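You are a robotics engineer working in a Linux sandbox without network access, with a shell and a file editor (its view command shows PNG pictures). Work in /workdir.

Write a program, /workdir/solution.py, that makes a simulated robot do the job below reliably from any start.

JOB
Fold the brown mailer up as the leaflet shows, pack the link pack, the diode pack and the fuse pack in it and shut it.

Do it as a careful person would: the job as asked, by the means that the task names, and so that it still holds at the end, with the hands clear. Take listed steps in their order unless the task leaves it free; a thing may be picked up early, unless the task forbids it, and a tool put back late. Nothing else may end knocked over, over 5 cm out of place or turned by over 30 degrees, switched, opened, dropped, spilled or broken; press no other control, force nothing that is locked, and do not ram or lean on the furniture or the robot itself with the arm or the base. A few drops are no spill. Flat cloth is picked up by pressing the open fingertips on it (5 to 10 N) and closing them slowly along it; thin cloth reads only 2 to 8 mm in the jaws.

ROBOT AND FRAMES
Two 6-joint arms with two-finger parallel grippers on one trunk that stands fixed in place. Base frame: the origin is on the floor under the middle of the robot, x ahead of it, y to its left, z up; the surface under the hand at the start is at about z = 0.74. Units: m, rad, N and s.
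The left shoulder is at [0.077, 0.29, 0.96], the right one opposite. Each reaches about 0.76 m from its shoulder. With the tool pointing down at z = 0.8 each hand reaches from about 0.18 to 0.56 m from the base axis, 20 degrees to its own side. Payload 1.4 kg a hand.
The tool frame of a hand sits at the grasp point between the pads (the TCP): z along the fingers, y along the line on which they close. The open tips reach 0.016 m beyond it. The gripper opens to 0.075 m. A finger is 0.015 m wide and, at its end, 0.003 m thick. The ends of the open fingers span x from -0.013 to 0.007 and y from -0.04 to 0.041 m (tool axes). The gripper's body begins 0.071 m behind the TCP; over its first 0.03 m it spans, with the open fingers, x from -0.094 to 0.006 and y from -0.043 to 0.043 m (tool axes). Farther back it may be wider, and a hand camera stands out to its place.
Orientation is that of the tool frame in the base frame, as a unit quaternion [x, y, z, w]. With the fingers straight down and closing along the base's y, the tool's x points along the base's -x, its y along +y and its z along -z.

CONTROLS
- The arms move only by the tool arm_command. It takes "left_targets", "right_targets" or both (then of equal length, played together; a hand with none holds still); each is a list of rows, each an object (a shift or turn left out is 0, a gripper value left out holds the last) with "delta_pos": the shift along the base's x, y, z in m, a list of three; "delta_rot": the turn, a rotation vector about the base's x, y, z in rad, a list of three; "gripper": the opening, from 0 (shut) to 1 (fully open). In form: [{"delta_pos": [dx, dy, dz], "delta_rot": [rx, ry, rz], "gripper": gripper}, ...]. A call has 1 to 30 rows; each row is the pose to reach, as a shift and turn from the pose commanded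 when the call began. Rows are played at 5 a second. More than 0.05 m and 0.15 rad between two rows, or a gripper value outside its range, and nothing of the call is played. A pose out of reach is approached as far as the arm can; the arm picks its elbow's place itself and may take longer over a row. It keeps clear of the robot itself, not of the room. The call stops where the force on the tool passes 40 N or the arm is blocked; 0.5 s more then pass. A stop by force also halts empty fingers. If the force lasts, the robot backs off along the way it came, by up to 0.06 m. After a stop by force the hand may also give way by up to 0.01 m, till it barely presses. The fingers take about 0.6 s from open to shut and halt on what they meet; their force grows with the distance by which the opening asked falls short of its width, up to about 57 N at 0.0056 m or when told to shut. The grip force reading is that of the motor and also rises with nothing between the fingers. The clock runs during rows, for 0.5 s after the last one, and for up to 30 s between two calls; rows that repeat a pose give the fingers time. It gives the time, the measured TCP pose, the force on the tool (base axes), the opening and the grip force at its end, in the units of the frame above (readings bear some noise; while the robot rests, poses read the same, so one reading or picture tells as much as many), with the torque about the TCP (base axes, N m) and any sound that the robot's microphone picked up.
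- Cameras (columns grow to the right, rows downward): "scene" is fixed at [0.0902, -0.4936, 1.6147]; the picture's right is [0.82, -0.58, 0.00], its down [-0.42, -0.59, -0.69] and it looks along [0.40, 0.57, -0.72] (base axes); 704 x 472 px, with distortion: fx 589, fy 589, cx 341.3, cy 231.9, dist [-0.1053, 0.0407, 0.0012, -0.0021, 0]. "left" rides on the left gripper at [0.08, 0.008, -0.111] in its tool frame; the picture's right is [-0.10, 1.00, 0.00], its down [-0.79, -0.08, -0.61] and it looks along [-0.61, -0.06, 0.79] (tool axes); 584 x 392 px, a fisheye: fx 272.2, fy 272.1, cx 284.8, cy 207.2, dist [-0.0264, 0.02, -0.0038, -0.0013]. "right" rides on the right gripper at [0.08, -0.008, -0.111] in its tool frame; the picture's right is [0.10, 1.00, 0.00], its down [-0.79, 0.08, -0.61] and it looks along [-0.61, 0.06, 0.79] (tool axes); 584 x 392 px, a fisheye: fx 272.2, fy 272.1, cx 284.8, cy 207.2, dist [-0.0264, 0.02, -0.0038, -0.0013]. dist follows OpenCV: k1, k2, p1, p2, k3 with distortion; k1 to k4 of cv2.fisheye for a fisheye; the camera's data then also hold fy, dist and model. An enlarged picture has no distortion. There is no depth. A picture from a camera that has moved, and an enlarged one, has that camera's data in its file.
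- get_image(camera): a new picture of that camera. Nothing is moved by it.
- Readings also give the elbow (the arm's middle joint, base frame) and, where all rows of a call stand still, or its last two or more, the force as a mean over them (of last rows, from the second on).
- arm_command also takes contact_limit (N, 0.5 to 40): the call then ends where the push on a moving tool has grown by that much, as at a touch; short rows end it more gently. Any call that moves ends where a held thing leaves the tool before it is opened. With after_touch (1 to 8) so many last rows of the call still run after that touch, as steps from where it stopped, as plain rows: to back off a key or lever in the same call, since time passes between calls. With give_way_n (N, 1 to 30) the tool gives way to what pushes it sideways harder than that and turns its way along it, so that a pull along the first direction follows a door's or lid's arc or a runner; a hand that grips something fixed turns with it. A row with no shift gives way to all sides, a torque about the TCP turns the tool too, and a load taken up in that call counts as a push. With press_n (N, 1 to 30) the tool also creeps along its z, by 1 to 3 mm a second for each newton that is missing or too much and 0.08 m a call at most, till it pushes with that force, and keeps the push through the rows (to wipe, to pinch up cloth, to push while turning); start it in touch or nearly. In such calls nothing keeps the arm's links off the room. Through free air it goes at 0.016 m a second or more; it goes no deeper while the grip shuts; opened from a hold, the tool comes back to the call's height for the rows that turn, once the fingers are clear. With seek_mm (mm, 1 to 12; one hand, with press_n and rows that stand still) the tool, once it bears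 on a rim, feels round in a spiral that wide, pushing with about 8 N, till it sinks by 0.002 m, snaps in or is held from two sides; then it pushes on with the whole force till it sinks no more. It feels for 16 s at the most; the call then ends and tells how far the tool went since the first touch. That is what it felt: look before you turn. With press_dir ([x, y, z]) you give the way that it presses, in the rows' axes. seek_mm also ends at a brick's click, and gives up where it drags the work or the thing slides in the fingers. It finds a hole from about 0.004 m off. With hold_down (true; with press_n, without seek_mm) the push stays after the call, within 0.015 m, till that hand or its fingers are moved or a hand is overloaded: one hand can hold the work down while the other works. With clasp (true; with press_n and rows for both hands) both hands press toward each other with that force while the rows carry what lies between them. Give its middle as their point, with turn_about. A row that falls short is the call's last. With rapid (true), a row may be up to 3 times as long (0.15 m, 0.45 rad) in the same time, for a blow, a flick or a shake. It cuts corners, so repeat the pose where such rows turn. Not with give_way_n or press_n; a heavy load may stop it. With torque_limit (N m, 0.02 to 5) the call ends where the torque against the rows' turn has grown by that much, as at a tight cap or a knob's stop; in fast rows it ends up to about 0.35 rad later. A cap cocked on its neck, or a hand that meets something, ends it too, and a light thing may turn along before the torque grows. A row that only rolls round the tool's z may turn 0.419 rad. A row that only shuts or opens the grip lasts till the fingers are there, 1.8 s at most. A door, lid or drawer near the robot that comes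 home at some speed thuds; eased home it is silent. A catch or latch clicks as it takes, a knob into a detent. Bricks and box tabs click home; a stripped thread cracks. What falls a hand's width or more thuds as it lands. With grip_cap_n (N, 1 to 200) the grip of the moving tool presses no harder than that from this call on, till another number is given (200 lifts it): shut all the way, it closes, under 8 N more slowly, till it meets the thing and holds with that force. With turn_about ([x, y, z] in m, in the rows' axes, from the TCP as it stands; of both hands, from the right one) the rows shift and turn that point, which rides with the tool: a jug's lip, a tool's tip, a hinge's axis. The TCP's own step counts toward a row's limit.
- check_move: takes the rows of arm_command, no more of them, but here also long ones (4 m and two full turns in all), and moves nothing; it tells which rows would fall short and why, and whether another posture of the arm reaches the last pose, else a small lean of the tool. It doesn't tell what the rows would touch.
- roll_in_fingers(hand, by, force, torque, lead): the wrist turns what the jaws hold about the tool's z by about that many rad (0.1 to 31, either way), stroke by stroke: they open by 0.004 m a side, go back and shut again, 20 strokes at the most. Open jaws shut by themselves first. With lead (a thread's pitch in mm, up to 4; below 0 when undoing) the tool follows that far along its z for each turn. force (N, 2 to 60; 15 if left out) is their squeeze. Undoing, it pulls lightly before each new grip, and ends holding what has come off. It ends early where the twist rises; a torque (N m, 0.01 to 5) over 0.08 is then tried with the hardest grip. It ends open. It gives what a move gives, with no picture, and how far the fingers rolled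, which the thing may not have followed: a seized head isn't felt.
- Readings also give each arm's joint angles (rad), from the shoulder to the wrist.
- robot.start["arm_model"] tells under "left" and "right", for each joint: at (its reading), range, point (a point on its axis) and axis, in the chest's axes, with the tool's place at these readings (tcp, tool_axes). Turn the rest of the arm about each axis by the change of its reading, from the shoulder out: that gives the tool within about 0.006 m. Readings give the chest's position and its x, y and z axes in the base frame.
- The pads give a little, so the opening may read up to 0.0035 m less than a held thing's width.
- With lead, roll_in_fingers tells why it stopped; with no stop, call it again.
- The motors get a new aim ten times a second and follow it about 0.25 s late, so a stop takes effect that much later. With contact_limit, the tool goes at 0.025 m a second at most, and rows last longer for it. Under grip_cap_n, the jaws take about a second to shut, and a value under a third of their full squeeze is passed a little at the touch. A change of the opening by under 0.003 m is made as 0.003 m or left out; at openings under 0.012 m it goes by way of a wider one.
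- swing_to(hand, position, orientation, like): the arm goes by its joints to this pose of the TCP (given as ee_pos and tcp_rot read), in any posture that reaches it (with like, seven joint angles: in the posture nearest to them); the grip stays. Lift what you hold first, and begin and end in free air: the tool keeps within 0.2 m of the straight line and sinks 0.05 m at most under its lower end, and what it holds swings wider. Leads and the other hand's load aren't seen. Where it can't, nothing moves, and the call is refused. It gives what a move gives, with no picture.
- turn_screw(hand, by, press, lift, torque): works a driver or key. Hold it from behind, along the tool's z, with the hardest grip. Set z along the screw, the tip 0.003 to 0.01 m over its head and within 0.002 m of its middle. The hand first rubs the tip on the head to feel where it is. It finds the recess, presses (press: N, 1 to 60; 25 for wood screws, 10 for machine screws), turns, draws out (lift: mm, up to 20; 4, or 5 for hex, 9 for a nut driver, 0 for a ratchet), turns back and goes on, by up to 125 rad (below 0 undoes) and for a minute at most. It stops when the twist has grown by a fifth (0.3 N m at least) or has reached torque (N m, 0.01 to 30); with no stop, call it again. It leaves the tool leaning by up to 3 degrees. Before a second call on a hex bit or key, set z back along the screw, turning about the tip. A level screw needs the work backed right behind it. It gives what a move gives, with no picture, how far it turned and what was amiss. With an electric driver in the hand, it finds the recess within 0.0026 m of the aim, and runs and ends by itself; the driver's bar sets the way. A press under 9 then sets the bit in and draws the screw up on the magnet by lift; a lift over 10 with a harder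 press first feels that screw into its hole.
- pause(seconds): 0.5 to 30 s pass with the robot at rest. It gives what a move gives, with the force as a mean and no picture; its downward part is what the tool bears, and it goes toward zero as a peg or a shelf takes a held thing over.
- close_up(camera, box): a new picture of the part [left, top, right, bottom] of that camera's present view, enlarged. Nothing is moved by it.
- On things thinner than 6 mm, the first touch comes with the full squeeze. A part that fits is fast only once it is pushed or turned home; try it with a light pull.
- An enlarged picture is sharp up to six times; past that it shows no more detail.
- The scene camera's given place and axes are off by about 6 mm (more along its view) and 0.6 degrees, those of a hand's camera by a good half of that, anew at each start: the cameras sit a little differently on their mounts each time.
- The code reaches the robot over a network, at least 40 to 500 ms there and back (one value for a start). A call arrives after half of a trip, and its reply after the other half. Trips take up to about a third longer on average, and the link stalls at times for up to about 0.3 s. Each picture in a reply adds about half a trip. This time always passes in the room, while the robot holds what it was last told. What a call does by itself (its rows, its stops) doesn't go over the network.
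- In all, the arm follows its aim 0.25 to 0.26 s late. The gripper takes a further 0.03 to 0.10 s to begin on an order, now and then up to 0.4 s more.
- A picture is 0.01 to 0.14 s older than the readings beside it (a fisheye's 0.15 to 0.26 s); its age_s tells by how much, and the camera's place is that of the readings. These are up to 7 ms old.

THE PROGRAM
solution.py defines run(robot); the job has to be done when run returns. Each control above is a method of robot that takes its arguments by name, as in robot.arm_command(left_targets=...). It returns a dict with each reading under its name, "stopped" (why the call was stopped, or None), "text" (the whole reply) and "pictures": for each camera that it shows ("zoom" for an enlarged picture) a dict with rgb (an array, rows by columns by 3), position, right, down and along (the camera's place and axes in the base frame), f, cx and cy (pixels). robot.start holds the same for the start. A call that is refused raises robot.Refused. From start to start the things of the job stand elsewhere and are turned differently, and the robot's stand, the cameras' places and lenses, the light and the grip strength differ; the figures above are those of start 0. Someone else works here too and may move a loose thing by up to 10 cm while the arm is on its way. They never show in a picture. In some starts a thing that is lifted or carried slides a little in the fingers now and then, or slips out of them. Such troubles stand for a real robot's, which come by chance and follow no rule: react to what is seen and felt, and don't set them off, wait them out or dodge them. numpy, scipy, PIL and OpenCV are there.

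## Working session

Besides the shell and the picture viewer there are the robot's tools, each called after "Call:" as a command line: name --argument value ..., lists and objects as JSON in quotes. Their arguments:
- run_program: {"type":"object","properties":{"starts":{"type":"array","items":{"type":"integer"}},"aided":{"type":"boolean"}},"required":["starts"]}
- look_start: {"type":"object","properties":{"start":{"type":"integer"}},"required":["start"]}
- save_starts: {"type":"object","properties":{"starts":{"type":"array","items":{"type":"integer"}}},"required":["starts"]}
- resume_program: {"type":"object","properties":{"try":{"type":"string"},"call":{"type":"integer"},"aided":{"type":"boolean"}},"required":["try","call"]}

Start 0 reads:
t: 0.0
left_ee_pos: [0.3071, 0.1254, 0.9497]
left_tcp_rot: [0.009, 1.0, -0.006, -0.001]
left_contact_force: [-0.3, 0.2, -0.4]
left_wrist_torque: [0.01, 0.02, 0.01]
left_grip_width: 0.0749
left_finger_force: 0.0
left_joint angles: [0.536, 0.26, 0.0, 1.651, 1.227, 1.56, 0.52]
left_elbow: [0.1349, 0.2548, 1.2149]
right_ee_pos: [0.2652, -0.462, 1.0189]
right_tcp_rot: [0.007, 1.0, 0.0, -0.004]
right_contact_force: [0.5, 0.1, -0.9]
right_wrist_torque: [-0.06, -0.02, -0.03]
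right_grip_width: 0.0749
right_finger_force: 0.0
right_joint angles: [-0.576, 0.113, 0.0, 1.553, 1.482, 1.574, -0.562]
right_elbow: [0.102, -0.3271, 1.222]
chest position: [0.0, 0.0001, 0.9601]
chest axes: [[1.0, -0.0004, 0.0], [0.0004, 1.0, 0.0], [0.0, 0.0, 1.0]]
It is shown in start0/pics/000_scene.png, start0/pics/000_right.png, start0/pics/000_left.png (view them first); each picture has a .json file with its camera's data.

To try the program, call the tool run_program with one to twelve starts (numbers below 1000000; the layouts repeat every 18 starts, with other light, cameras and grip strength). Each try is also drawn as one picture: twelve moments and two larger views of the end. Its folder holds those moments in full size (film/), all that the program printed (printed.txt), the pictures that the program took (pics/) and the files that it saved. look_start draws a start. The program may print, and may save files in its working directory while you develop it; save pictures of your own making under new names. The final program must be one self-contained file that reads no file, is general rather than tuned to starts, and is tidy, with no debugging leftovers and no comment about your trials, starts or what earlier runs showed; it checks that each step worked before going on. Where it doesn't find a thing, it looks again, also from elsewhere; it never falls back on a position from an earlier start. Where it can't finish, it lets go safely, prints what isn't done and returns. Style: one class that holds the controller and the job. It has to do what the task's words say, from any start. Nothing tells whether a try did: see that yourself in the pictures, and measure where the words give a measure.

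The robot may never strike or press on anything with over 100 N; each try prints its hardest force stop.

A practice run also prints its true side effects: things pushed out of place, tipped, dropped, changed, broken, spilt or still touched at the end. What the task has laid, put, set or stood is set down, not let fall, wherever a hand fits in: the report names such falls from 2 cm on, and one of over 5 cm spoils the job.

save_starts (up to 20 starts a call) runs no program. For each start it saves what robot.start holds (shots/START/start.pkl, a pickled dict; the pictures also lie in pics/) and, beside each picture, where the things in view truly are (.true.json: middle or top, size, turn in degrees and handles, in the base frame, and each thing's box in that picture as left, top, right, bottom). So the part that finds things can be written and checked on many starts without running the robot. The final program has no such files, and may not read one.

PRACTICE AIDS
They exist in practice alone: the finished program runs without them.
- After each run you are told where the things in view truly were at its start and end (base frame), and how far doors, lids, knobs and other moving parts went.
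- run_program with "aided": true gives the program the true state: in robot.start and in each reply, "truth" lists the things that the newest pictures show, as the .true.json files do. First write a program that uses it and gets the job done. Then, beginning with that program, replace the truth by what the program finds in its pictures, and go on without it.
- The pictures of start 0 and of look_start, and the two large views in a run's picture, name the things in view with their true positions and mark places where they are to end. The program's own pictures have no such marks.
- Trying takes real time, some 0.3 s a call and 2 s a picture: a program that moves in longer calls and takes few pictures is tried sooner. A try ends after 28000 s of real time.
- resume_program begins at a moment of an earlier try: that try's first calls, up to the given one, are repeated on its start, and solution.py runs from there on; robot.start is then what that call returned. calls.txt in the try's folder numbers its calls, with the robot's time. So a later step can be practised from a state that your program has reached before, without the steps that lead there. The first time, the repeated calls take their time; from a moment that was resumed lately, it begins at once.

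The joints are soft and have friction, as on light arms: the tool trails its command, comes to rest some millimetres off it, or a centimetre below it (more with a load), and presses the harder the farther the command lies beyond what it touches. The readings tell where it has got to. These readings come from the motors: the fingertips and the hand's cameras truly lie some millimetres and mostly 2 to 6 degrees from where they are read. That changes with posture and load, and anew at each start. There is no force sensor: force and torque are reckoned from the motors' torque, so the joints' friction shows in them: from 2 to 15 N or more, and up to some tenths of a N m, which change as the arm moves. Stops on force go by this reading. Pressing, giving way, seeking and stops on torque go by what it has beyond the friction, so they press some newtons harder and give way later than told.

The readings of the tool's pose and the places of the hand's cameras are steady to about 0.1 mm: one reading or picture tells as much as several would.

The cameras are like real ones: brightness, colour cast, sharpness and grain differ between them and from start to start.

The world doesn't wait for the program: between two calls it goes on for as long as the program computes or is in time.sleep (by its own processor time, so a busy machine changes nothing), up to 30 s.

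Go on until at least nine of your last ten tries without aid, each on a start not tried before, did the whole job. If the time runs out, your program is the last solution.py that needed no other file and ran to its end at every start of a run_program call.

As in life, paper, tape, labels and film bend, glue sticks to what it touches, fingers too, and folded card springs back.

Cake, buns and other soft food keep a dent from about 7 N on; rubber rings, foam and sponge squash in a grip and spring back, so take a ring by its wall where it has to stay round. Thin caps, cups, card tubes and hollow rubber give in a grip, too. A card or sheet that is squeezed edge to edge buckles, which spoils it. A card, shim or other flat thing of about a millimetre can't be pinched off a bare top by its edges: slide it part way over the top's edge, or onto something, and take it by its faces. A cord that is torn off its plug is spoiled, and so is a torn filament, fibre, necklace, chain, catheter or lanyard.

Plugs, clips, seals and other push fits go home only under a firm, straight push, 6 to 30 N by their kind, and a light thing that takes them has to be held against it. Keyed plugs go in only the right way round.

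```bash
cd /workdir; ls -laR . | head -50; cat start0/pics/*.json; nproc; free -g; python3 -c "import cv2,scipy,numpy;print(cv2.__version__,scipy.__version__,numpy.__version__)"
```

```text
.:
total 16
drwxr-xr-x  4 agent agent 4096 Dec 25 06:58 .
drwxr-xr-x 22 root  root  4096 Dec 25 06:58 ..
drwxr-xr-x  2 agent agent 4096 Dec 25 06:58 pics
drwxr-xr-x  3 agent agent 4096 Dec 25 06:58 start0

./pics:
total 8
drwxr-xr-x 2 agent agent 4096 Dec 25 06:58 .
drwxr-xr-x 4 agent agent 4096 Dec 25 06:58 ..

./start0:
total 12
drwxr-xr-x 3 agent agent 4096 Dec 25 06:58 .
drwxr-xr-x 4 agent agent 4096 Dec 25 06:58 ..
drwxr-xr-x 2 agent agent 4096 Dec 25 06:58 pics

./start0/pics:
total 1236
drwxr-xr-x 2 agent agent   4096 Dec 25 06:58 .
drwxr-xr-x 3 agent agent   4096 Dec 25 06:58 ..
-rw-r--r-- 1 agent agent    276 Jan  1  1970 000_left.json
-rw-r--r-- 1 agent agent 368494 Jan  1  1970 000_left.png
-rw-r--r-- 1 agent agent    274 Jan  1  1970 000_right.json
-rw-r--r-- 1 agent agent 326185 Jan  1  1970 000_right.png
-rw-r--r-- 1 agent agent    277 Jan  1  1970 000_scene.json
-rw-r--r-- 1 agent agent 545653 Jan  1  1970 000_scene.png
{"position": [0.2273, 0.1351, 1.0607], "right": [0.1141, 0.9934, -0.0135], "down": [0.7881, -0.0823, 0.6099], "along": [0.6048, -0.0802, -0.7924], "f": 272.2, "cx": 284.8, "cy": 207.2, "fy": 272.1, "dist": [-0.0264, 0.02, -0.0038, -0.0013], "model": "fisheye", "age_s": 0.206}{"position": [0.1857, -0.468, 1.1298], "right": [-0.0839, 0.9965, 0.0001], "down": [0.7936, 0.0668, 0.6047], "along": [0.6026, 0.0508, -0.7964], "f": 272.2, "cx": 284.8, "cy": 207.2, "fy": 272.1, "dist": [-0.0264, 0.02, -0.0038, -0.0013], "model": "fisheye", "age_s": 0.214}{"position": [0.0902, -0.4936, 1.6147], "right": [0.816, -0.5781, 0.0], "down": [-0.4167, -0.5882, -0.6931], "along":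 [0.4007, 0.5655, -0.7208], "f": 589.0, "cx": 341.3, "cy": 231.9, "fy": 589.0, "dist": [-0.1053, 0.0407, 0.0012, -0.0021, 0], "model": "radial", "age_s": 0.054}2
               total        used        free      shared  buff/cache   available
Mem:               3           0           3           0           0           3
Swap:              0           0           0
4.12.0 1.16.1 2.3.5
```

View /workdir/start0/pics/000_scene.png

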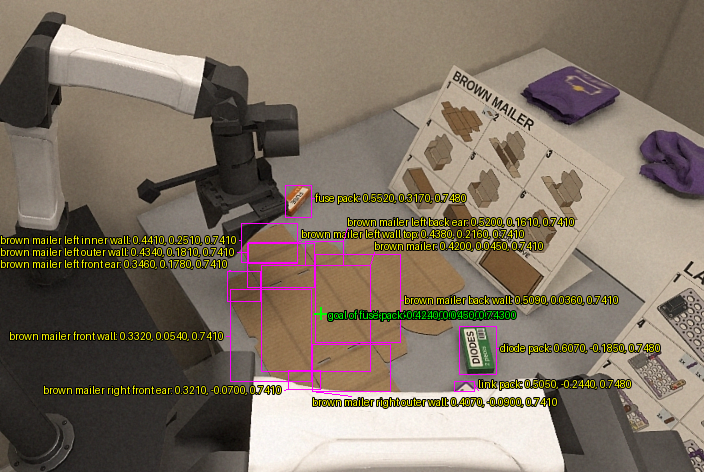

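View /workdir/start0/pics/000_right.png

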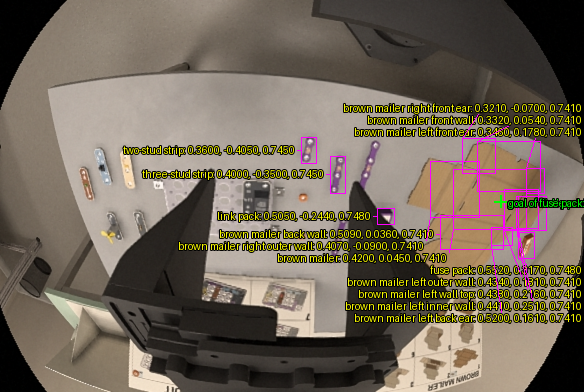

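View /workdir/start0/pics/000_left.png

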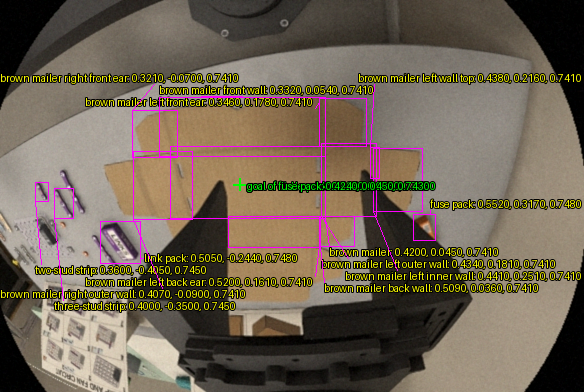

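Call:
save_starts --starts '[0,1,2,3,4,5,6,7,8,9,10,11,12,13,14,15,16,17]'

```text
shots/0: start.pkl, pics/000_scene.true.json, pics/000_right.true.json, pics/000_left.true.json
shots/1: start.pkl, pics/000_scene.true.json, pics/000_right.true.json, pics/000_left.true.json
shots/2: start.pkl, pics/000_scene.true.json, pics/000_right.true.json, pics/000_left.true.json
shots/3: start.pkl, pics/000_scene.true.json, pics/000_right.true.json, pics/000_left.true.json
shots/4: start.pkl, pics/000_scene.true.json, pics/000_right.true.json, pics/000_left.true.json
shots/5: start.pkl, pics/000_scene.true.json, pics/000_right.true.json, pics/000_left.true.json
shots/6: start.pkl, pics/000_scene.true.json, pics/000_right.true.json, pics/000_left.true.json
shots/7: start.pkl, pics/000_scene.true.json, pics/000_right.true.json, pics/000_left.true.json
shots/8: start.pkl, pics/000_scene.true.json, pics/000_right.true.json, pics/000_left.true.json
shots/9: start.pkl, pics/000_scene.true.json, pics/000_right.true.json, pics/000_left.true.json
shots/10: start.pkl, pics/000_scene.true.json, pics/000_right.true.json, pics/000_left.true.json
shots/11: start.pkl, pics/000_scene.true.json, pics/000_right.true.json, pics/000_left.true.json
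shots/12: start.pkl, pics/000_scene.true.json, pics/000_right.true.json, pics/000_left.true.json
shots/13: start.pkl, pics/000_scene.true.json, pics/000_right.true.json, pics/000_left.true.json
shots/14: start.pkl, pics/000_scene.true.json, pics/000_right.true.json, pics/000_left.true.json
shots/15: start.pkl, pics/000_scene.true.json, pics/000_right.true.json, pics/000_left.true.json
shots/16: start.pkl, pics/000_scene.true.json, pics/000_right.true.json, pics/000_left.true.json
shots/17: start.pkl, pics/000_scene.true.json, pics/000_right.true.json, pics/000_left.true.json
```

```bash
cd /workdir; ls shots/0 shots/0/pics; python3 -c "
import pickle,json
d=pickle.load(open('shots/0/start.pkl','rb'))
for k,v in d.items():
    if k=='pictures':
        for c,p in v.items(): print(c,{a:(b if a!='rgb' else b.shape) for a,b in p.items()})
    else: print(k,':',v)
"; cat shots/0/pics/000_scene.true.json
```

```text
shots/0:
pics
start.pkl

shots/0/pics:
000_left.json
000_left.png
000_left.true.json
000_right.json
000_right.png
000_right.true.json
000_scene.json
000_scene.png
000_scene.true.json
stopped : None
text : t: 0.0
left_ee_pos: [0.3071, 0.1254, 0.9497]
left_tcp_rot: [0.009, 1.0, -0.006, -0.001]
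left_contact_force: [-0.3, 0.2, -0.4]
left_wrist_torque: [0.01, 0.02, 0.01]
left_grip_width: 0.0749
left_finger_force: 0.0
left_joint angles: [0.536, 0.26, 0.0, 1.651, 1.227, 1.56, 0.52]
left_elbow: [0.1349, 0.2548, 1.2149]
right_ee_pos: [0.2652, -0.462, 1.0189]
right_tcp_rot: [0.007, 1.0, 0.0, -0.004]
right_contact_force: [0.5, 0.1, -0.9]
right_wrist_torque: [-0.06, -0.02, -0.03]
right_grip_width: 0.0749
right_finger_force: 0.0
right_joint angles: [-0.576, 0.113, 0.0, 1.553, 1.482, 1.574, -0.562]
right_elbow: [0.102, -0.3271, 1.222]
chest position: [0.0, 0.0001, 0.9601]
chest axes: [[1.0, -0.0004, 0.0], [0.0004, 1.0, 0.0], [0.0, 0.0, 1.0]]
t : 0.0
left_ee_pos : [0.3071, 0.1254, 0.9497]
left_tcp_rot : [0.009, 1.0, -0.006, -0.001]
left_contact_force : [-0.3, 0.2, -0.4]
left_wrist_torque : [0.01, 0.02, 0.01]
left_grip_width : 0.0749
left_finger_force : 0.0
left_joint angles : [0.536, 0.26, 0.0, 1.651, 1.227, 1.56, 0.52]
left_elbow : [0.1349, 0.2548, 1.2149]
right_ee_pos : [0.2652, -0.462, 1.0189]
right_tcp_rot : [0.007, 1.0, 0.0, -0.004]
right_contact_force : [0.5, 0.1, -0.9]
right_wrist_torque : [-0.06, -0.02, -0.03]
right_grip_width : 0.0749
right_finger_force : 0.0
right_joint angles : [-0.576, 0.113, 0.0, 1.553, 1.482, 1.574, -0.562]
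right_elbow : [0.102, -0.3271, 1.222]
chest position : [0.0, 0.0001, 0.9601]
chest axes : [[1.0, -0.0004, 0.0], [0.0004, 1.0, 0.0], [0.0, 0.0, 1.0]]
scene {'position': array([ 0.0902, -0.4936,  1.6147]), 'right': array([ 0.816 , -0.5781,  0.    ]), 'down': array([-0.4167, -0.5882, -0.6931]), 'along': array([ 0.4007,  0.5655, -0.7208]), 'f': 589.0, 'cx': 341.3, 'cy': 231.9, 'fy': 589.0, 'dist': array([-0.1053,  0.0407,  0.0012, -0.0021,  0.    ]), 'model': 'radial', 'age_s': 0.054, 'rgb': (472, 704, 3)}
right {'position': array([ 0.1857, -0.468 ,  1.1298]), 'right': array([-8.390e-02,  9.965e-01,  1.000e-04]), 'down': array([0.7936, 0.0668, 0.6047]), 'along': array([ 0.6026,  0.0508, -0.7964]), 'f': 272.2, 'cx': 284.8, 'cy': 207.2, 'fy': 272.1, 'dist': array([-0.0264,  0.02  , -0.0038, -0.0013]), 'model': 'fisheye', 'age_s': 0.214, 'rgb': (392, 584, 3)}
left {'position': array([0.2273, 0.1351, 1.0607]), 'right': array([ 0.1141,  0.9934, -0.0135]), 'down': array([ 0.7881, -0.0823,  0.6099]), 'along': array([ 0.6048, -0.0802, -0.7924]), 'f': 272.2, 'cx': 284.8, 'cy': 207.2, 'fy': 272.1, 'dist': array([-0.0264,  0.02  , -0.0038, -0.0013]), 'model': 'fisheye', 'age_s': 0.206, 'rgb': (392, 584, 3)}
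arm_model : {'left': {'at': [0.53634, 0.25936, 0.0, 1.65178, 1.22609, 1.5598, 0.51976], 'range': [[-2.58309, 3.01942], [-1.53589, 2.05949], [0.0, 0.0], [0.03491, 3.05433], [-1.53589, 1.53589], [0.03491, 3.10669], [-2.05949, 2.05949]], 'point': [[0.06, 0.3, -0.0409], [0.0772, 0.2898, 0.0], [0.0772, 0.2898, 0.0], [0.1354, 0.2551, 0.2552], [0.3511, 0.1269, 0.2299], [0.3853, 0.1066, 0.1561], [0.3513, 0.1263, 0.1206]], 'axis': [[0.0, 0.0, -1.0], [0.5111, 0.8595, 0.0], [0.0, 0.0, 0.0], [0.5111, 0.8595, 0.0], [0.5111, 0.8595, 0.0], [0.8595, -0.5111, 0.0043], [0.0019, 0.0116, 0.9999]], 'slides': [False, False, False, False, False, False, False], 'tcp': [0.3071, 0.1255, -0.0103], 'tool_axes': [[-0.9999, 0.0166, 0.0017], [0.0166, 0.9998, -0.0116], [-0.0019, -0.0116, -0.9999]]}, 'right': {'at': [-0.57544, 0.11275, 0.0, 1.55282, 1.48231, 1.57394, -0.56165], 'range': [[-2.58309, 3.01942], [-1.53589, 2.05949], [0.0, 0.0], [0.03491, 3.05433], [-1.53589, 1.53589], [0.03491, 3.10669], [-2.05949, 2.05949]], 'point': [[0.06, -0.3, -0.0409], [0.0768, -0.3109, 0.0], [0.0768, -0.3109, 0.0], [0.1017, -0.327, 0.2623], [0.3111, -0.4628, 0.2989], [0.3438, -0.4841, 0.2246], [0.3104, -0.4626, 0.1896]], 'axis': [[0.0, 0.0, 1.0], [0.5442, 0.839, 0.0], [0.0, 0.0, 0.0], [0.5442, 0.839, 0.0], [0.5442, 0.839, 0.0], [-0.839, 0.5442, 0.0062], [-0.007, 0.0007, -1.0]], 'slides': [False, False, False, False, False, False, False], 'tcp': [0.2655, -0.4619, 0.0589], 'tool_axes': [[-0.9999, 0.0137, 0.007], [0.0137, 0.9999, 0.0006], [-0.007, 0.0007, -1.0]]}}
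{"time_s": 0.0, "things": [{"name": "brown mailer", "centre": [0.42, 0.045, 0.741], "size": [0.206, 0.113, 0.003], "yaw": -96.0, "tilt": 0, "foot_top_z": [0.74, 0.743], "box": [261, 265, 370, 371]}, {"name": "link pack", "centre": [0.505, -0.244, 0.748], "size": [0.085, 0.04, 0.017], "yaw": 4.0, "tilt": 0, "foot_top_z": [0.74, 0.757], "box": [454, 381, 474, 391]}, {"name": "brown mailer inside", "top": [0.424, 0.045, 0.743], "size": [0.162, 0.086], "yaw": -96.0}, {"name": "diode pack", "centre": [0.607, -0.185, 0.748], "size": [0.085, 0.045, 0.017], "yaw": 57.0, "tilt": 0, "foot_top_z": [0.74, 0.757], "box": [459, 326, 496, 374]}, {"name": "fuse pack", "centre": [0.552, 0.317, 0.748], "size": [0.082, 0.032, 0.017], "yaw": -154.0, "tilt": 0, "foot_top_z": [0.74, 0.757], "box": [285, 185, 311, 217]}, {"name": "brown mailer left front ear", "centre": [0.346, 0.178, 0.741], "handles": [[0.352, 0.197, 0.741]], "moves": "turns", "axis": [0.99, -0.1, 0.0], "pivot": [0.341, 0.154, 0.741], "now": -0.0, "shut_open": [90.0, 0.0], "box": [227, 271, 260, 301]}, {"name": "brown mailer front wall", "centre": [0.332, 0.054, 0.741], "moves": "turns", "axis": [0.1, 0.99, 0.0], "pivot": [0.364, 0.051, 0.741], "now": 0.0, "shut_open": [90.0, 0.0], "box": [230, 289, 311, 381]}, {"name": "brown mailer left outer wall", "centre": [0.434, 0.181, 0.741], "moves": "turns", "axis": [0.99, -0.1, 0.0], "pivot": [0.431, 0.148, 0.741], "now": -0.0, "shut_open": [90.0, 0.0], "box": [247, 243, 314, 287]}, {"name": "brown mailer left wall top", "centre": [0.438, 0.216, 0.741], "moves": "turns", "axis": [0.99, -0.1, 0.0], "pivot": [0.437, 0.213, 0.741], "now": 0.0, "shut_open": [90.0, 0.0], "box": [248, 242, 297, 263]}, {"name": "brown mailer left inner wall", "centre": [0.441, 0.251, 0.741], "handles": [[0.444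, 0.275, 0.741]], "moves": "turns", "axis": [0.99, -0.1, 0.0], "pivot": [0.438, 0.219, 0.741], "now": 0.0, "shut_open": [90.0, 0.0], "box": [241, 223, 297, 262]}, {"name": "brown mailer right front ear", "centre": [0.321, -0.07, 0.741], "handles": [[0.322, -0.09, 0.741]], "moves": "turns", "axis": [-0.99, 0.1, 0.0], "pivot": [0.321, -0.045, 0.741], "now": -0.0, "shut_open": [90.0, 0.0], "box": [288, 370, 320, 389]}, {"name": "two-stud strip", "centre": [0.36, -0.405, 0.745], "size": [0.042, 0.014, 0.01], "yaw": -5.0, "tilt": 0, "foot_top_z": [0.74, 0.75]}, {"name": "brown mailer left back ear", "centre": [0.52, 0.161, 0.741], "handles": [[0.518, 0.18, 0.741]], "moves": "turns", "axis": [0.99, -0.1, 0.0], "pivot": [0.52, 0.136, 0.741], "now": 0.0, "shut_open": [90.0, 0.0], "box": [305, 241, 343, 265]}, {"name": "brown mailer back wall", "centre": [0.509, 0.036, 0.741], "moves": "turns", "axis": [-0.1, -0.99, 0.0], "pivot": [0.477, 0.04, 0.741], "now": -0.0, "shut_open": [90.0, 0.0], "box": [315, 254, 400, 342]}, {"name": "brown mailer right outer wall", "centre": [0.407, -0.09, 0.741], "moves": "turns", "axis": [-0.99, 0.1, 0.0], "pivot": [0.41, -0.058, 0.741], "now": -0.0, "shut_open": [90.0, 0.0], "box": [312, 344, 390, 391]}, {"name": "three-stud strip", "centre": [0.4, -0.35, 0.745], "size": [0.07, 0.014, 0.01], "yaw": 1.0, "tilt": 0, "foot_top_z": [0.74, 0.75]}]}
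```

View /workdir/shots/0/pics/000_scene.png

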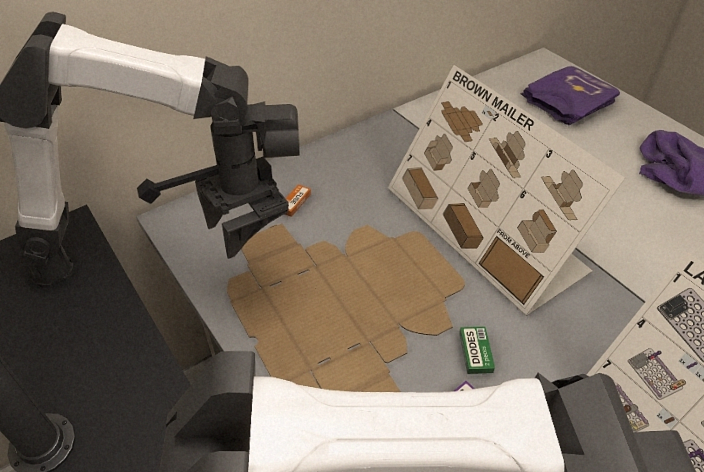

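```bash
cd /workdir; python3 -c "
from PIL import Image
for part in range(3):
    W=Image.new('RGB',(704*3,472*2))
    for i in range(6):
        W.paste(Image.open(f'shots/{part*6+i}/pics/000_scene.png'),((i%3)*704,(i//3)*472))
    W.save(f'pics/scenes{part}.png')
"
python3 -c "
import json,pickle
for s in range(18):
    T={}
    for c in ['scene','left','right']:
        for t in json.load(open(f'shots/{s}/pics/000_{c}.true.json'))['things']: T[t['name']]=t
    d=pickle.load(open(f'shots/{s}/start.pkl','rb'))
    print(s,d['left_ee_pos'],d['right_ee_pos'],d['pictures']['scene']['position'])
    for n,t in T.items():
        if 'size' in t and 'strip' not in n: print('   ',n,t.get('centre',t.get('top')),t['size'],t['yaw'])
"
```

```text
0 [0.3071, 0.1254, 0.9497] [0.2652, -0.462, 1.0189] [ 0.0902 -0.4936  1.6147]
    brown mailer [0.42, 0.045, 0.741] [0.206, 0.113, 0.003] -96.0
    link pack [0.505, -0.244, 0.748] [0.085, 0.04, 0.017] 4.0
    brown mailer inside [0.424, 0.045, 0.743] [0.162, 0.086] -96.0
    diode pack [0.607, -0.185, 0.748] [0.085, 0.045, 0.017] 57.0
    fuse pack [0.552, 0.317, 0.748] [0.082, 0.032, 0.017] -154.0
1 [0.3104, 0.121, 0.9502] [0.2968, -0.151, 0.9984] [ 0.0953 -0.7455  1.3315]
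    brown mailer [0.272, -0.003, 0.741] [0.206, 0.113, 0.003] -69.0
    link pack [0.581, -0.307, 0.748] [0.085, 0.04, 0.017] -126.0
    brown mailer inside [0.276, -0.001, 0.743] [0.162, 0.086] -69.0
    diode pack [0.511, -0.189, 0.748] [0.085, 0.045, 0.017] 24.0
    fuse pack [0.488, 0.261, 0.748] [0.082, 0.032, 0.017] 121.0
2 [0.3608, 0.16, 0.9503] [0.346, -0.4974, 0.9495] [ 0.2002 -0.7666  1.571 ]
    brown mailer [0.419, 0.091, 0.741] [0.206, 0.113, 0.003] -120.0
    link pack [0.435, -0.182, 0.748] [0.085, 0.04, 0.017] 157.0
    brown mailer inside [0.422, 0.089, 0.743] [0.162, 0.086] -120.0
    diode pack [0.638, -0.166, 0.748] [0.085, 0.045, 0.017] 0.0
    fuse pack [0.706, 0.369, 0.748] [0.082, 0.032, 0.017] -11.0
    beige fuse [0.415, -0.665, 0.745] [0.077, 0.021, 0.01] -2.0
    orange riser [0.45, -0.35, 0.745] [0.014, 0.014, 0.01] -86.0
3 [0.3075, 0.1252, 0.9817] [0.3579, -0.1633, 0.9497] [-0.2968 -0.7178  2.1949]
    brown mailer [0.341, 0.039, 0.741] [0.206, 0.113, 0.003] -76.0
    link pack [0.271, -0.219, 0.748] [0.085, 0.04, 0.017] 149.0
    brown mailer inside [0.345, 0.04, 0.743] [0.162, 0.086] -76.0
    diode pack [0.598, -0.239, 0.748] [0.085, 0.045, 0.017] 1.0
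    fuse pack [0.443, 0.302, 0.748] [0.082, 0.032, 0.017] -44.0
4 [0.3083, 0.1311, 1.0013] [0.3141, -0.1049, 0.9825] [ 0.1999 -0.6423  1.3524]
    brown mailer [0.346, 0.033, 0.741] [0.206, 0.113, 0.003] -117.0
    link pack [0.377, -0.234, 0.748] [0.085, 0.04, 0.017] -134.0
    brown mailer inside [0.349, 0.031, 0.743] [0.162, 0.086] -117.0
    diode pack [0.509, -0.245, 0.748] [0.085, 0.045, 0.017] 23.0
    fuse pack [0.454, 0.343, 0.748] [0.082, 0.032, 0.017] 64.0
5 [0.3461, 0.1893, 0.9491] [0.2697, -0.0458, 0.9813] [ 0.108  -0.1149  1.7343]
    brown mailer [0.335, 0.168, 0.741] [0.206, 0.113, 0.003] -119.0
    link pack [0.397, -0.195, 0.748] [0.085, 0.04, 0.017] 27.0
    brown mailer inside [0.338, 0.166, 0.743] [0.162, 0.086] -119.0
    diode pack [0.577, -0.182, 0.748] [0.085, 0.045, 0.017] 30.0
    fuse pack [0.563, 0.372, 0.748] [0.082, 0.032, 0.017] 45.0
6 [0.3173, 0.2377, 0.9489] [0.3664, -0.458, 0.9474] [ 0.0703 -0.4992  1.613 ]
    brown mailer [0.436, 0.152, 0.741] [0.206, 0.113, 0.003] -88.0
    link pack [0.569, -0.149, 0.748] [0.085, 0.04, 0.017] 9.0
    brown mailer inside [0.44, 0.152, 0.743] [0.162, 0.086] -88.0
    diode pack [0.621, -0.052, 0.748] [0.085, 0.045, 0.017] -139.0
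    fuse pack [0.551, 0.445, 0.748] [0.082, 0.032, 0.017] -116.0
    beige fuse [0.415, -0.615, 0.745] [0.077, 0.021, 0.01] -2.0
    orange riser [0.45, -0.3, 0.745] [0.014, 0.014, 0.01] -86.0
7 [0.3452, 0.2593, 0.9488] [0.3669, -0.46, 0.9519] [-0.0863 -0.8036  1.791 ]
    brown mailer [0.43, 0.164, 0.741] [0.206, 0.113, 0.003] -76.0
    link pack [0.488, -0.142, 0.748] [0.085, 0.04, 0.017] 161.0
    brown mailer inside [0.434, 0.165, 0.743] [0.162, 0.086] -76.0
    diode pack [0.692, -0.064, 0.748] [0.085, 0.045, 0.017] 170.0
    fuse pack [0.656, 0.393, 0.748] [0.082, 0.032, 0.017] -175.0
    beige fuse [0.465, -0.615, 0.745] [0.077, 0.021, 0.01] -2.0
    orange riser [0.5, -0.3, 0.745] [0.014, 0.014, 0.01] -86.0
8 [0.309, 0.1208, 0.9495] [0.3075, -0.5412, 0.952] [ 0.1395 -0.4264  1.7733]
    brown mailer [0.271, 0.025, 0.741] [0.206, 0.113, 0.003] -75.0
    link pack [0.402, -0.242, 0.748] [0.085, 0.04, 0.017] 46.0
    brown mailer inside [0.275, 0.026, 0.743] [0.162, 0.086] -75.0
    diode pack [0.564, -0.249, 0.748] [0.085, 0.045, 0.017] 40.0
    fuse pack [0.508, 0.243, 0.748] [0.082, 0.032, 0.017] 64.0
    orange riser [0.35, -0.45, 0.745] [0.014, 0.014, 0.01] -86.0
9 [0.2608, 0.0741, 1.0134] [0.2443, -0.4839, 1.0002] [ 0.1193 -0.3566  1.7517]
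    brown mailer [0.305, -0.007, 0.741] [0.206, 0.113, 0.003] -77.0
    link pack [0.496, -0.179, 0.748] [0.085, 0.04, 0.017] -75.0
    brown mailer inside [0.309, -0.006, 0.743] [0.162, 0.086] -77.0
    diode pack [0.628, -0.31, 0.748] [0.085, 0.045, 0.017] 2.0
    fuse pack [0.57, 0.209, 0.748] [0.082, 0.032, 0.017] 96.0
    orange riser [0.4, -0.45, 0.745] [0.014, 0.014, 0.01] -86.0
10 [0.2951, 0.1536, 1.011] [0.2581, -0.0863, 1.0079] [ 0.4031 -0.6531  1.4186]
    brown mailer [0.427, 0.051, 0.741] [0.206, 0.113, 0.003] -66.0
    link pack [0.385, -0.208, 0.748] [0.085, 0.04, 0.017] -173.0
    brown mailer inside [0.431, 0.053, 0.743] [0.162, 0.086] -66.0
    diode pack [0.512, -0.267, 0.748] [0.085, 0.045, 0.017] 168.0
    fuse pack [0.494, 0.328, 0.748] [0.082, 0.032, 0.017] -160.0
11 [0.3629, 0.1589, 0.9499] [0.336, -0.5091, 0.9512] [ 0.2074 -0.3416  1.7872]
    brown mailer [0.438, 0.084, 0.741] [0.206, 0.113, 0.003] -86.0
    link pack [0.678, -0.249, 0.748] [0.085, 0.04, 0.017] 169.0
    brown mailer inside [0.442, 0.084, 0.743] [0.162, 0.086] -86.0
    diode pack [0.614, -0.136, 0.748] [0.085, 0.045, 0.017] 16.0
    fuse pack [0.699, 0.289, 0.748] [0.082, 0.032, 0.017] -158.0
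    orange riser [0.5, -0.4, 0.745] [0.014, 0.014, 0.01] -86.0
12 [0.3356, 0.2085, 0.9844] [0.3208, -0.0872, 0.9498] [-0.2841 -0.6739  2.1686]
    brown mailer [0.374, 0.098, 0.741] [0.206, 0.113, 0.003] -86.0
    link pack [0.336, -0.191, 0.748] [0.085, 0.04, 0.017] 2.0
    brown mailer inside [0.378, 0.099, 0.743] [0.162, 0.086] -86.0
    diode pack [0.528, -0.129, 0.748] [0.085, 0.045, 0.017] -128.0
    fuse pack [0.551, 0.324, 0.748] [0.082, 0.032, 0.017] -122.0
13 [0.2606, 0.082, 1.0082] [0.3121, -0.1125, 0.9499] [ 0.1992 -0.5409  1.532 ]
    brown mailer [0.413, 0.042, 0.741] [0.206, 0.113, 0.003] -102.0
    link pack [0.526, -0.263, 0.748] [0.085, 0.04, 0.017] 15.0
    brown mailer inside [0.417, 0.041, 0.743] [0.162, 0.086] -102.0
    diode pack [0.66, -0.188, 0.748] [0.085, 0.045, 0.017] 40.0
    fuse pack [0.656, 0.285, 0.748] [0.082, 0.032, 0.017] -26.0
14 [0.3441, 0.1891, 0.9501] [0.3261, -0.5202, 0.9518] [ 0.2793 -0.2182  1.8247]
    brown mailer [0.408, 0.047, 0.741] [0.206, 0.113, 0.003] -87.0
    link pack [0.554, -0.221, 0.748] [0.085, 0.04, 0.017] 10.0
    brown mailer inside [0.412, 0.047, 0.743] [0.162, 0.086] -87.0
    diode pack [0.682, -0.205, 0.748] [0.085, 0.045, 0.017] 91.0
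    fuse pack [0.582, 0.293, 0.748] [0.082, 0.032, 0.017] -79.0
    orange riser [0.45, -0.4, 0.745] [0.014, 0.014, 0.01] -86.0
    beige fuse [0.415, -0.715, 0.745] [0.077, 0.021, 0.01] -2.0
15 [0.3035, 0.1379, 0.9793] [0.3182, -0.0927, 0.95] [ 0.2801 -0.6551  1.3383]
    brown mailer [0.333, 0.048, 0.741] [0.206, 0.113, 0.003] -81.0
    link pack [0.463, -0.242, 0.748] [0.085, 0.04, 0.017] 7.0
    brown mailer inside [0.337, 0.049, 0.743] [0.162, 0.086] -81.0
    diode pack [0.559, -0.167, 0.748] [0.085, 0.045, 0.017] -102.0
    fuse pack [0.443, 0.308, 0.748] [0.082, 0.032, 0.017] -17.0
16 [0.308, 0.1299, 0.9498] [0.3074, -0.1233, 0.9498] [-0.0486 -0.9469  1.5254]
    brown mailer [0.376, 0.082, 0.741] [0.206, 0.113, 0.003] -103.0
    link pack [0.329, -0.274, 0.748] [0.085, 0.04, 0.017] 164.0
    brown mailer inside [0.38, 0.081, 0.743] [0.162, 0.086] -103.0
    diode pack [0.473, -0.193, 0.748] [0.085, 0.045, 0.017] 22.0
    fuse pack [0.615, 0.227, 0.748] [0.082, 0.032, 0.017] 175.0
17 [0.3153, 0.1167, 0.9783] [0.2887, -0.1667, 0.9991] [ 0.0157 -0.6935  1.4141]
    brown mailer [0.392, 0.054, 0.741] [0.206, 0.113, 0.003] -126.0
    link pack [0.3, -0.24, 0.748] [0.085, 0.04, 0.017] -41.0
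    brown mailer inside [0.395, 0.051, 0.743] [0.162, 0.086] -126.0
    diode pack [0.494, -0.282, 0.748] [0.085, 0.045, 0.017] 77.0
    fuse pack [0.655, 0.283, 0.748] [0.082, 0.032, 0.017] -61.0
```

View /workdir/pics/scenes0.png

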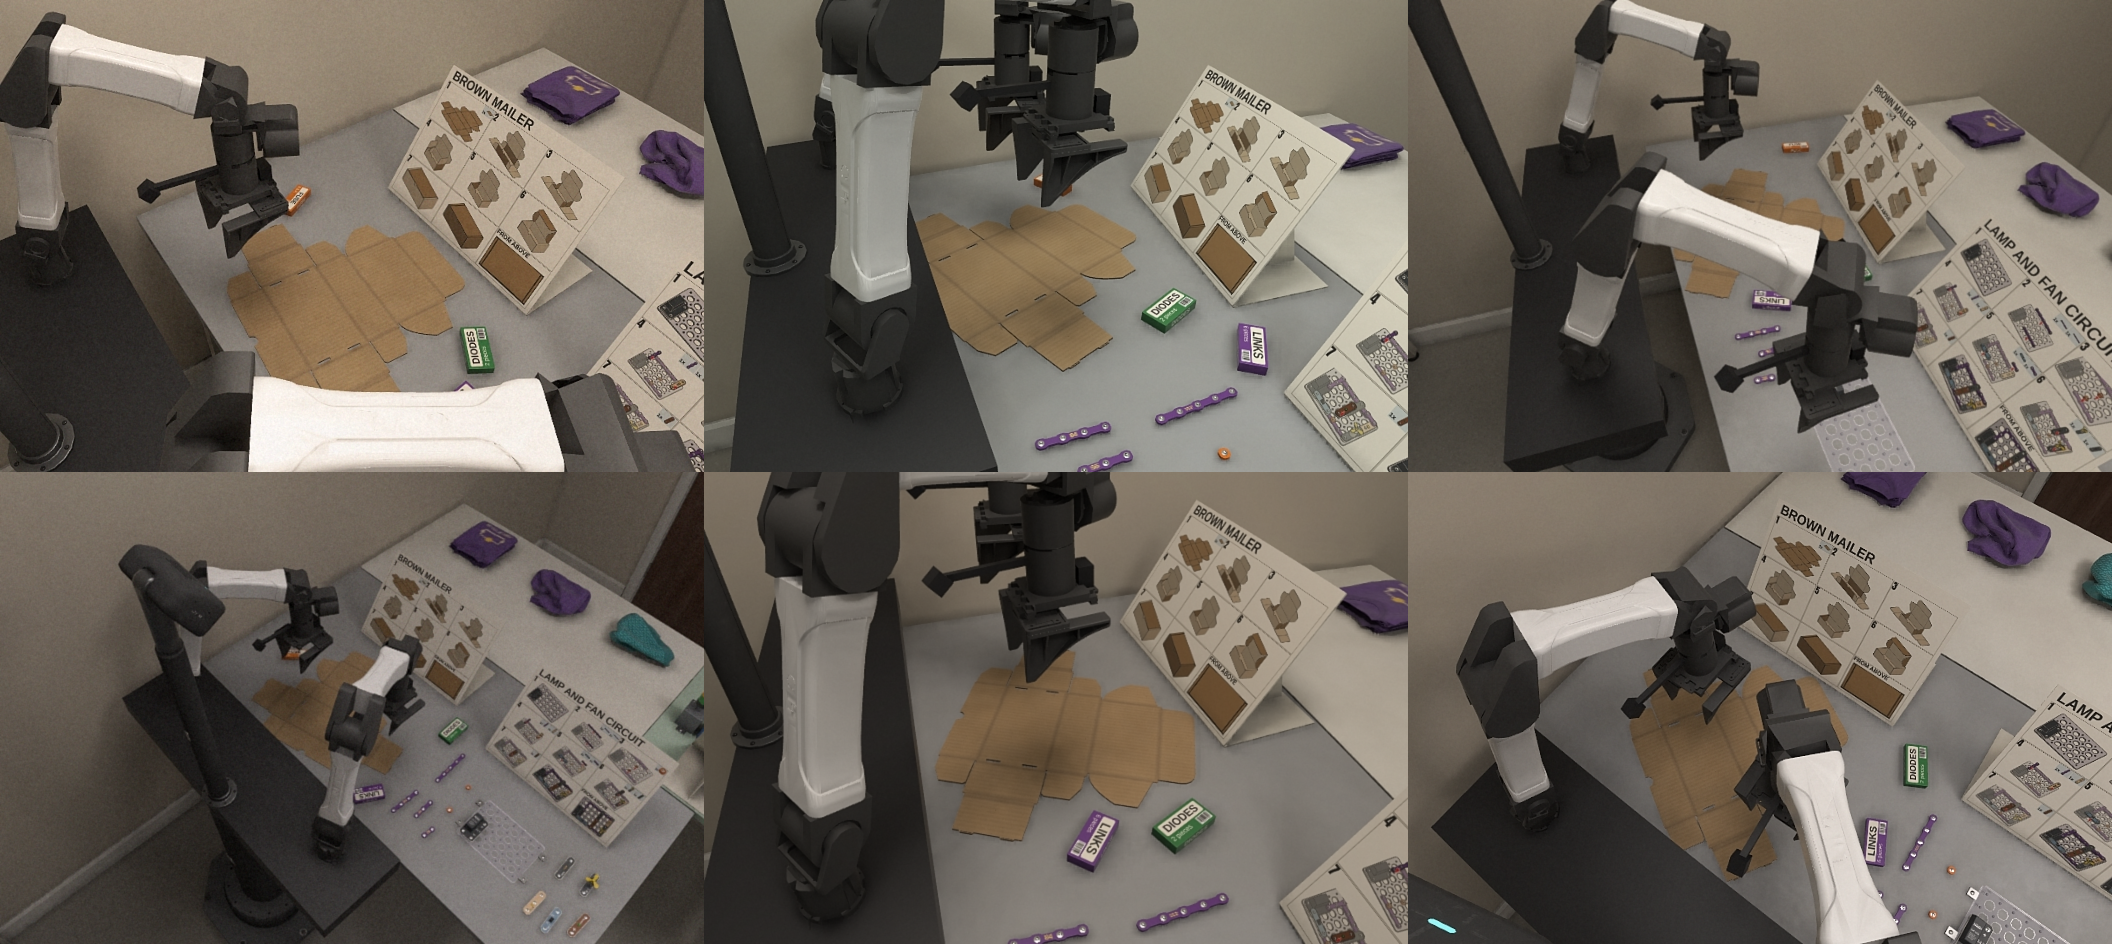

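```bash
cd /workdir; cat > solution.py <<'EOF'
import numpy as np, pickle
from PIL import Image
def run(robot):
    def sv(n,r,c):
        Image.fromarray(r['pictures'][c]['rgb']).save(n+'.png')
    r=robot.close_up(camera='scene',box=[380,55,630,320]); sv('z_all',r,'zoom')
    print(r['text']); print({k:v for k,v in r['pictures']['zoom'].items() if k!='rgb'}, r['pictures']['zoom']['rgb'].shape)
    boxes={'a':[420,80,540,180],'b':[500,120,620,220],'c':[400,125,520,225],'d':[460,160,580,260],'e':[390,160,510,260],'f':[450,210,570,310]}
    for k,b in boxes.items():
        r=robot.close_up(camera='scene',box=b); sv('z_'+k,r,'zoom')
    rows=[{'delta_pos':[0,0.03*i,0.01*i]} for i in range(1,9)]
    rows2=[{'delta_pos':[-0.005*i,-0.01*i,0.0*i]} for i in range(1,9)]
    r=robot.arm_command(left_targets=rows,right_targets=rows2)
    print(r['text']); print(r.keys(), r['pictures'].keys())
    r=robot.close_up(camera='scene',box=[215,205,485,425]); sv('z_blank',r,'zoom')
    for t in r.get('truth',[]): print(t)
    r=robot.get_image(camera='scene')
    print(r['text'])
    for t in r.get('truth',[]): print(t)
EOF
```

```text
(no output)
```

Call:
run_program --starts '[0]' --aided true

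```text
start 0: the program ran to its end; ended at 7 s after 10 calls; force stops 0; side effects: none; picture: runs/002_start0/film.png
truly, at the start (base frame, m): brown mailer middle [0.42, 0.045, 0.741], turned -96.0 degrees; link pack middle [0.505, -0.244, 0.748], turned 4.0 degrees; brown mailer inside top [0.424, 0.045, 0.743], turned -96.0 degrees; diode pack middle [0.607, -0.185, 0.748], turned 57.0 degrees; fuse pack middle [0.552, 0.317, 0.748], turned -154.0 degrees; brown mailer left front ear middle [0.346, 0.178, 0.741], turned to -0.0 degrees (shut 90.0, open 0.0); brown mailer front wall middle [0.332, 0.054, 0.741], turned to 0.0 degrees (shut 90.0, open 0.0); brown mailer left outer wall middle [0.434, 0.181, 0.741], turned to -0.0 degrees (shut 90.0, open 0.0); brown mailer left wall top middle [0.438, 0.216, 0.741], turned to 0.0 degrees (shut 90.0, open 0.0); brown mailer left inner wall middle [0.441, 0.251, 0.741], turned to 0.0 degrees (shut 90.0, open 0.0); brown mailer right front ear middle [0.321, -0.07, 0.741], turned to -0.0 degrees (shut 90.0, open 0.0); two-stud strip middle [0.36, -0.405, 0.745], turned -5.0 degrees; brown mailer left back ear middle [0.52, 0.161, 0.741], turned to 0.0 degrees (shut 90.0, open 0.0); brown mailer back wall middle [0.509, 0.036, 0.741], turned to -0.0 degrees (shut 90.0, open 0.0); brown mailer right outer wall middle [0.407, -0.09, 0.741], turned to -0.0 degrees (shut 90.0, open 0.0); three-stud strip middle [0.4, -0.35, 0.745], turned 1.0 degrees
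truly, at the end (base frame, m): brown mailer middle [0.42, 0.045, 0.741], turned -96.0 degrees; link pack middle [0.505, -0.244, 0.748], turned 4.0 degrees; brown mailer inside top [0.424, 0.045, 0.743], turned -96.0 degrees; diode pack middle [0.607, -0.185, 0.748], turned 57.0 degrees; fuse pack middle [0.552, 0.317, 0.748], turned -154.0 degrees; two-stud strip middle [0.36, -0.405, 0.745], turned -5.0 degrees; brown mailer left inner wall middle [0.441, 0.251, 0.741], turned to 0.0 degrees (shut 90.0, open 0.0); brown mailer left front ear middle [0.346, 0.178, 0.741], turned to -0.0 degrees (shut 90.0, open 0.0); brown mailer left wall top middle [0.438, 0.216, 0.741], turned to 0.0 degrees (shut 90.0, open 0.0); brown mailer left outer wall middle [0.434, 0.181, 0.741], turned to -0.0 degrees (shut 90.0, open 0.0); three-stud strip middle [0.4, -0.35, 0.745], turned 1.0 degrees; orange riser middle [0.45, -0.4, 0.745], turned -86.0 degrees; beige fuse middle [0.415, -0.715, 0.745], turned -2.0 degrees; four-stud strip middle [0.38, -0.3, 0.745], turned -3.0 degrees; blue switch module middle [0.41, -0.77, 0.745], turned 3.0 degrees; brown mailer left back ear middle [0.52, 0.161, 0.741], turned to 0.0 degrees (shut 90.0, open 0.0)
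truly, parts that move: brown mailer left front ear turns from 90 (shut) to 0 (open) degrees: -0 at the start, -0 to -0 on the way, -0 at the end; brown mailer front wall turns from 90 (shut) to 0 (open) degrees: 0 at the start, 0 to 0 on the way, 0 at the end; brown mailer left outer wall turns from 90 (shut) to 0 (open) degrees: -0 at the start, -0 to -0 on the way, -0 at the end; brown mailer left wall top turns from 90 (shut) to 0 (open) degrees: 0 at the start, 0 to 0 on the way, 0 at the end; brown mailer left inner wall turns from 90 (shut) to 0 (open) degrees: 0 at the start, 0 to 0 on the way, 0 at the end; brown mailer right front ear turns from 90 (shut) to 0 (open) degrees: -0 at the start, -0 to -0 on the way, -0 at the end; brown mailer left back ear turns from 90 (shut) to 0 (open) degrees: 0 at the start, 0 to 0 on the way, 0 at the end; brown mailer back wall turns from 90 (shut) to 0 (open) degrees: -0 at the start, -0 to -0 on the way, -0 at the end
], 'size': [0.206, 0.113, 0.003], 'yaw': -96.0, 'tilt': 0, 'foot_top_z': [0.74, 0.743]}
{'name': 'link pack', 'centre': [0.505, -0.244, 0.748], 'size': [0.085, 0.04, 0.017], 'yaw': 4.0, 'tilt': 0, 'foot_top_z': [0.74, 0.757]}
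{'name': 'brown mailer inside', 'top': [0.424, 0.045, 0.743], 'size': [0.162, 0.086], 'yaw': -96.0}
{'name': 'diode pack', 'centre': [0.607, -0.185, 0.748], 'size': [0.085, 0.045, 0.017], 'yaw': 57.0, 'tilt': 0, 'foot_top_z': [0.74, 0.757]}
{'name': 'fuse pack', 'centre': [0.552, 0.317, 0.748], 'size': [0.082, 0.032, 0.017], 'yaw': -154.0, 'tilt': 0, 'foot_top_z': [0.74, 0.757]}
{'name': 'two-stud strip', 'centre': [0.36, -0.405, 0.745], 'size': [0.042, 0.014, 0.01], 'yaw': -5.0, 'tilt': 0, 'foot_top_z': [0.74, 0.75]}
{'name': 'brown mailer left inner wall', 'centre': [0.441, 0.251, 0.741], 'handles': [[0.444, 0.275, 0.741]], 'moves': 'turns', 'axis': [0.99, -0.1, 0.0], 'pivot': [0.438, 0.219, 0.741], 'now': 0.0, 'shut_open': [90.0, 0.0]}
{'name': 'brown mailer left front ear', 'centre': [0.346, 0.178, 0.741], 'handles': [[0.352, 0.197, 0.741]], 'moves': 'turns', 'axis': [0.99, -0.1, 0.0], 'pivot': [0.341, 0.154, 0.741], 'now': -0.0, 'shut_open': [90.0, 0.0]}
{'name': 'brown mailer left wall top', 'centre': [0.438, 0.216, 0.741], 'moves': 'turns', 'axis': [0.99, -0.1, 0.0], 'pivot': [0.437, 0.213, 0.741], 'now': 0.0, 'shut_open': [90.0, 0.0]}
{'name': 'brown mailer left outer wall', 'centre': [0.434, 0.181, 0.741], 'moves': 'turns', 'axis': [0.99, -0.1, 0.0], 'pivot': [0.431, 0.148, 0.741], 'now': -0.0, 'shut_open': [90.0, 0.0]}
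{'name': 'three-stud strip', 'centre': [0.4, -0.35, 0.745], 'size': [0.07, 0.014, 0.01], 'yaw': 1.0, 'tilt': 0, 'foot_top_z': [0.74, 0.75]}
{'name': 'orange riser', 'centre': [0.45, -0.4, 0.745], 'size': [0.014, 0.014, 0.01], 'yaw': -86.0, 'tilt': 0, 'foot_top_z': [0.74, 0.75]}
{'name': 'beige fuse', 'centre': [0.415, -0.715, 0.745], 'size': [0.077, 0.021, 0.01], 'yaw': -2.0, 'tilt': 0, 'foot_top_z': [0.74, 0.75]}
{'name': 'four-stud strip', 'centre': [0.38, -0.3, 0.745], 'size': [0.098, 0.014, 0.01], 'yaw': -3.0, 'tilt': 0, 'foot_top_z': [0.74, 0.75]}
{'name': 'blue switch module', 'centre': [0.41, -0.77, 0.745], 'size': [0.077, 0.021, 0.01], 'yaw': 3.0, 'tilt': 0, 'foot_top_z': [0.74, 0.75]}
{'name': 'brown mailer left back ear', 'centre': [0.52, 0.161, 0.741], 'handles': [[0.518, 0.18, 0.741]], 'moves': 'turns', 'axis': [0.99, -0.1, 0.0], 'pivot': [0.52, 0.136, 0.741], 'now': 0.0, 'shut_open': [90.0, 0.0]}
```

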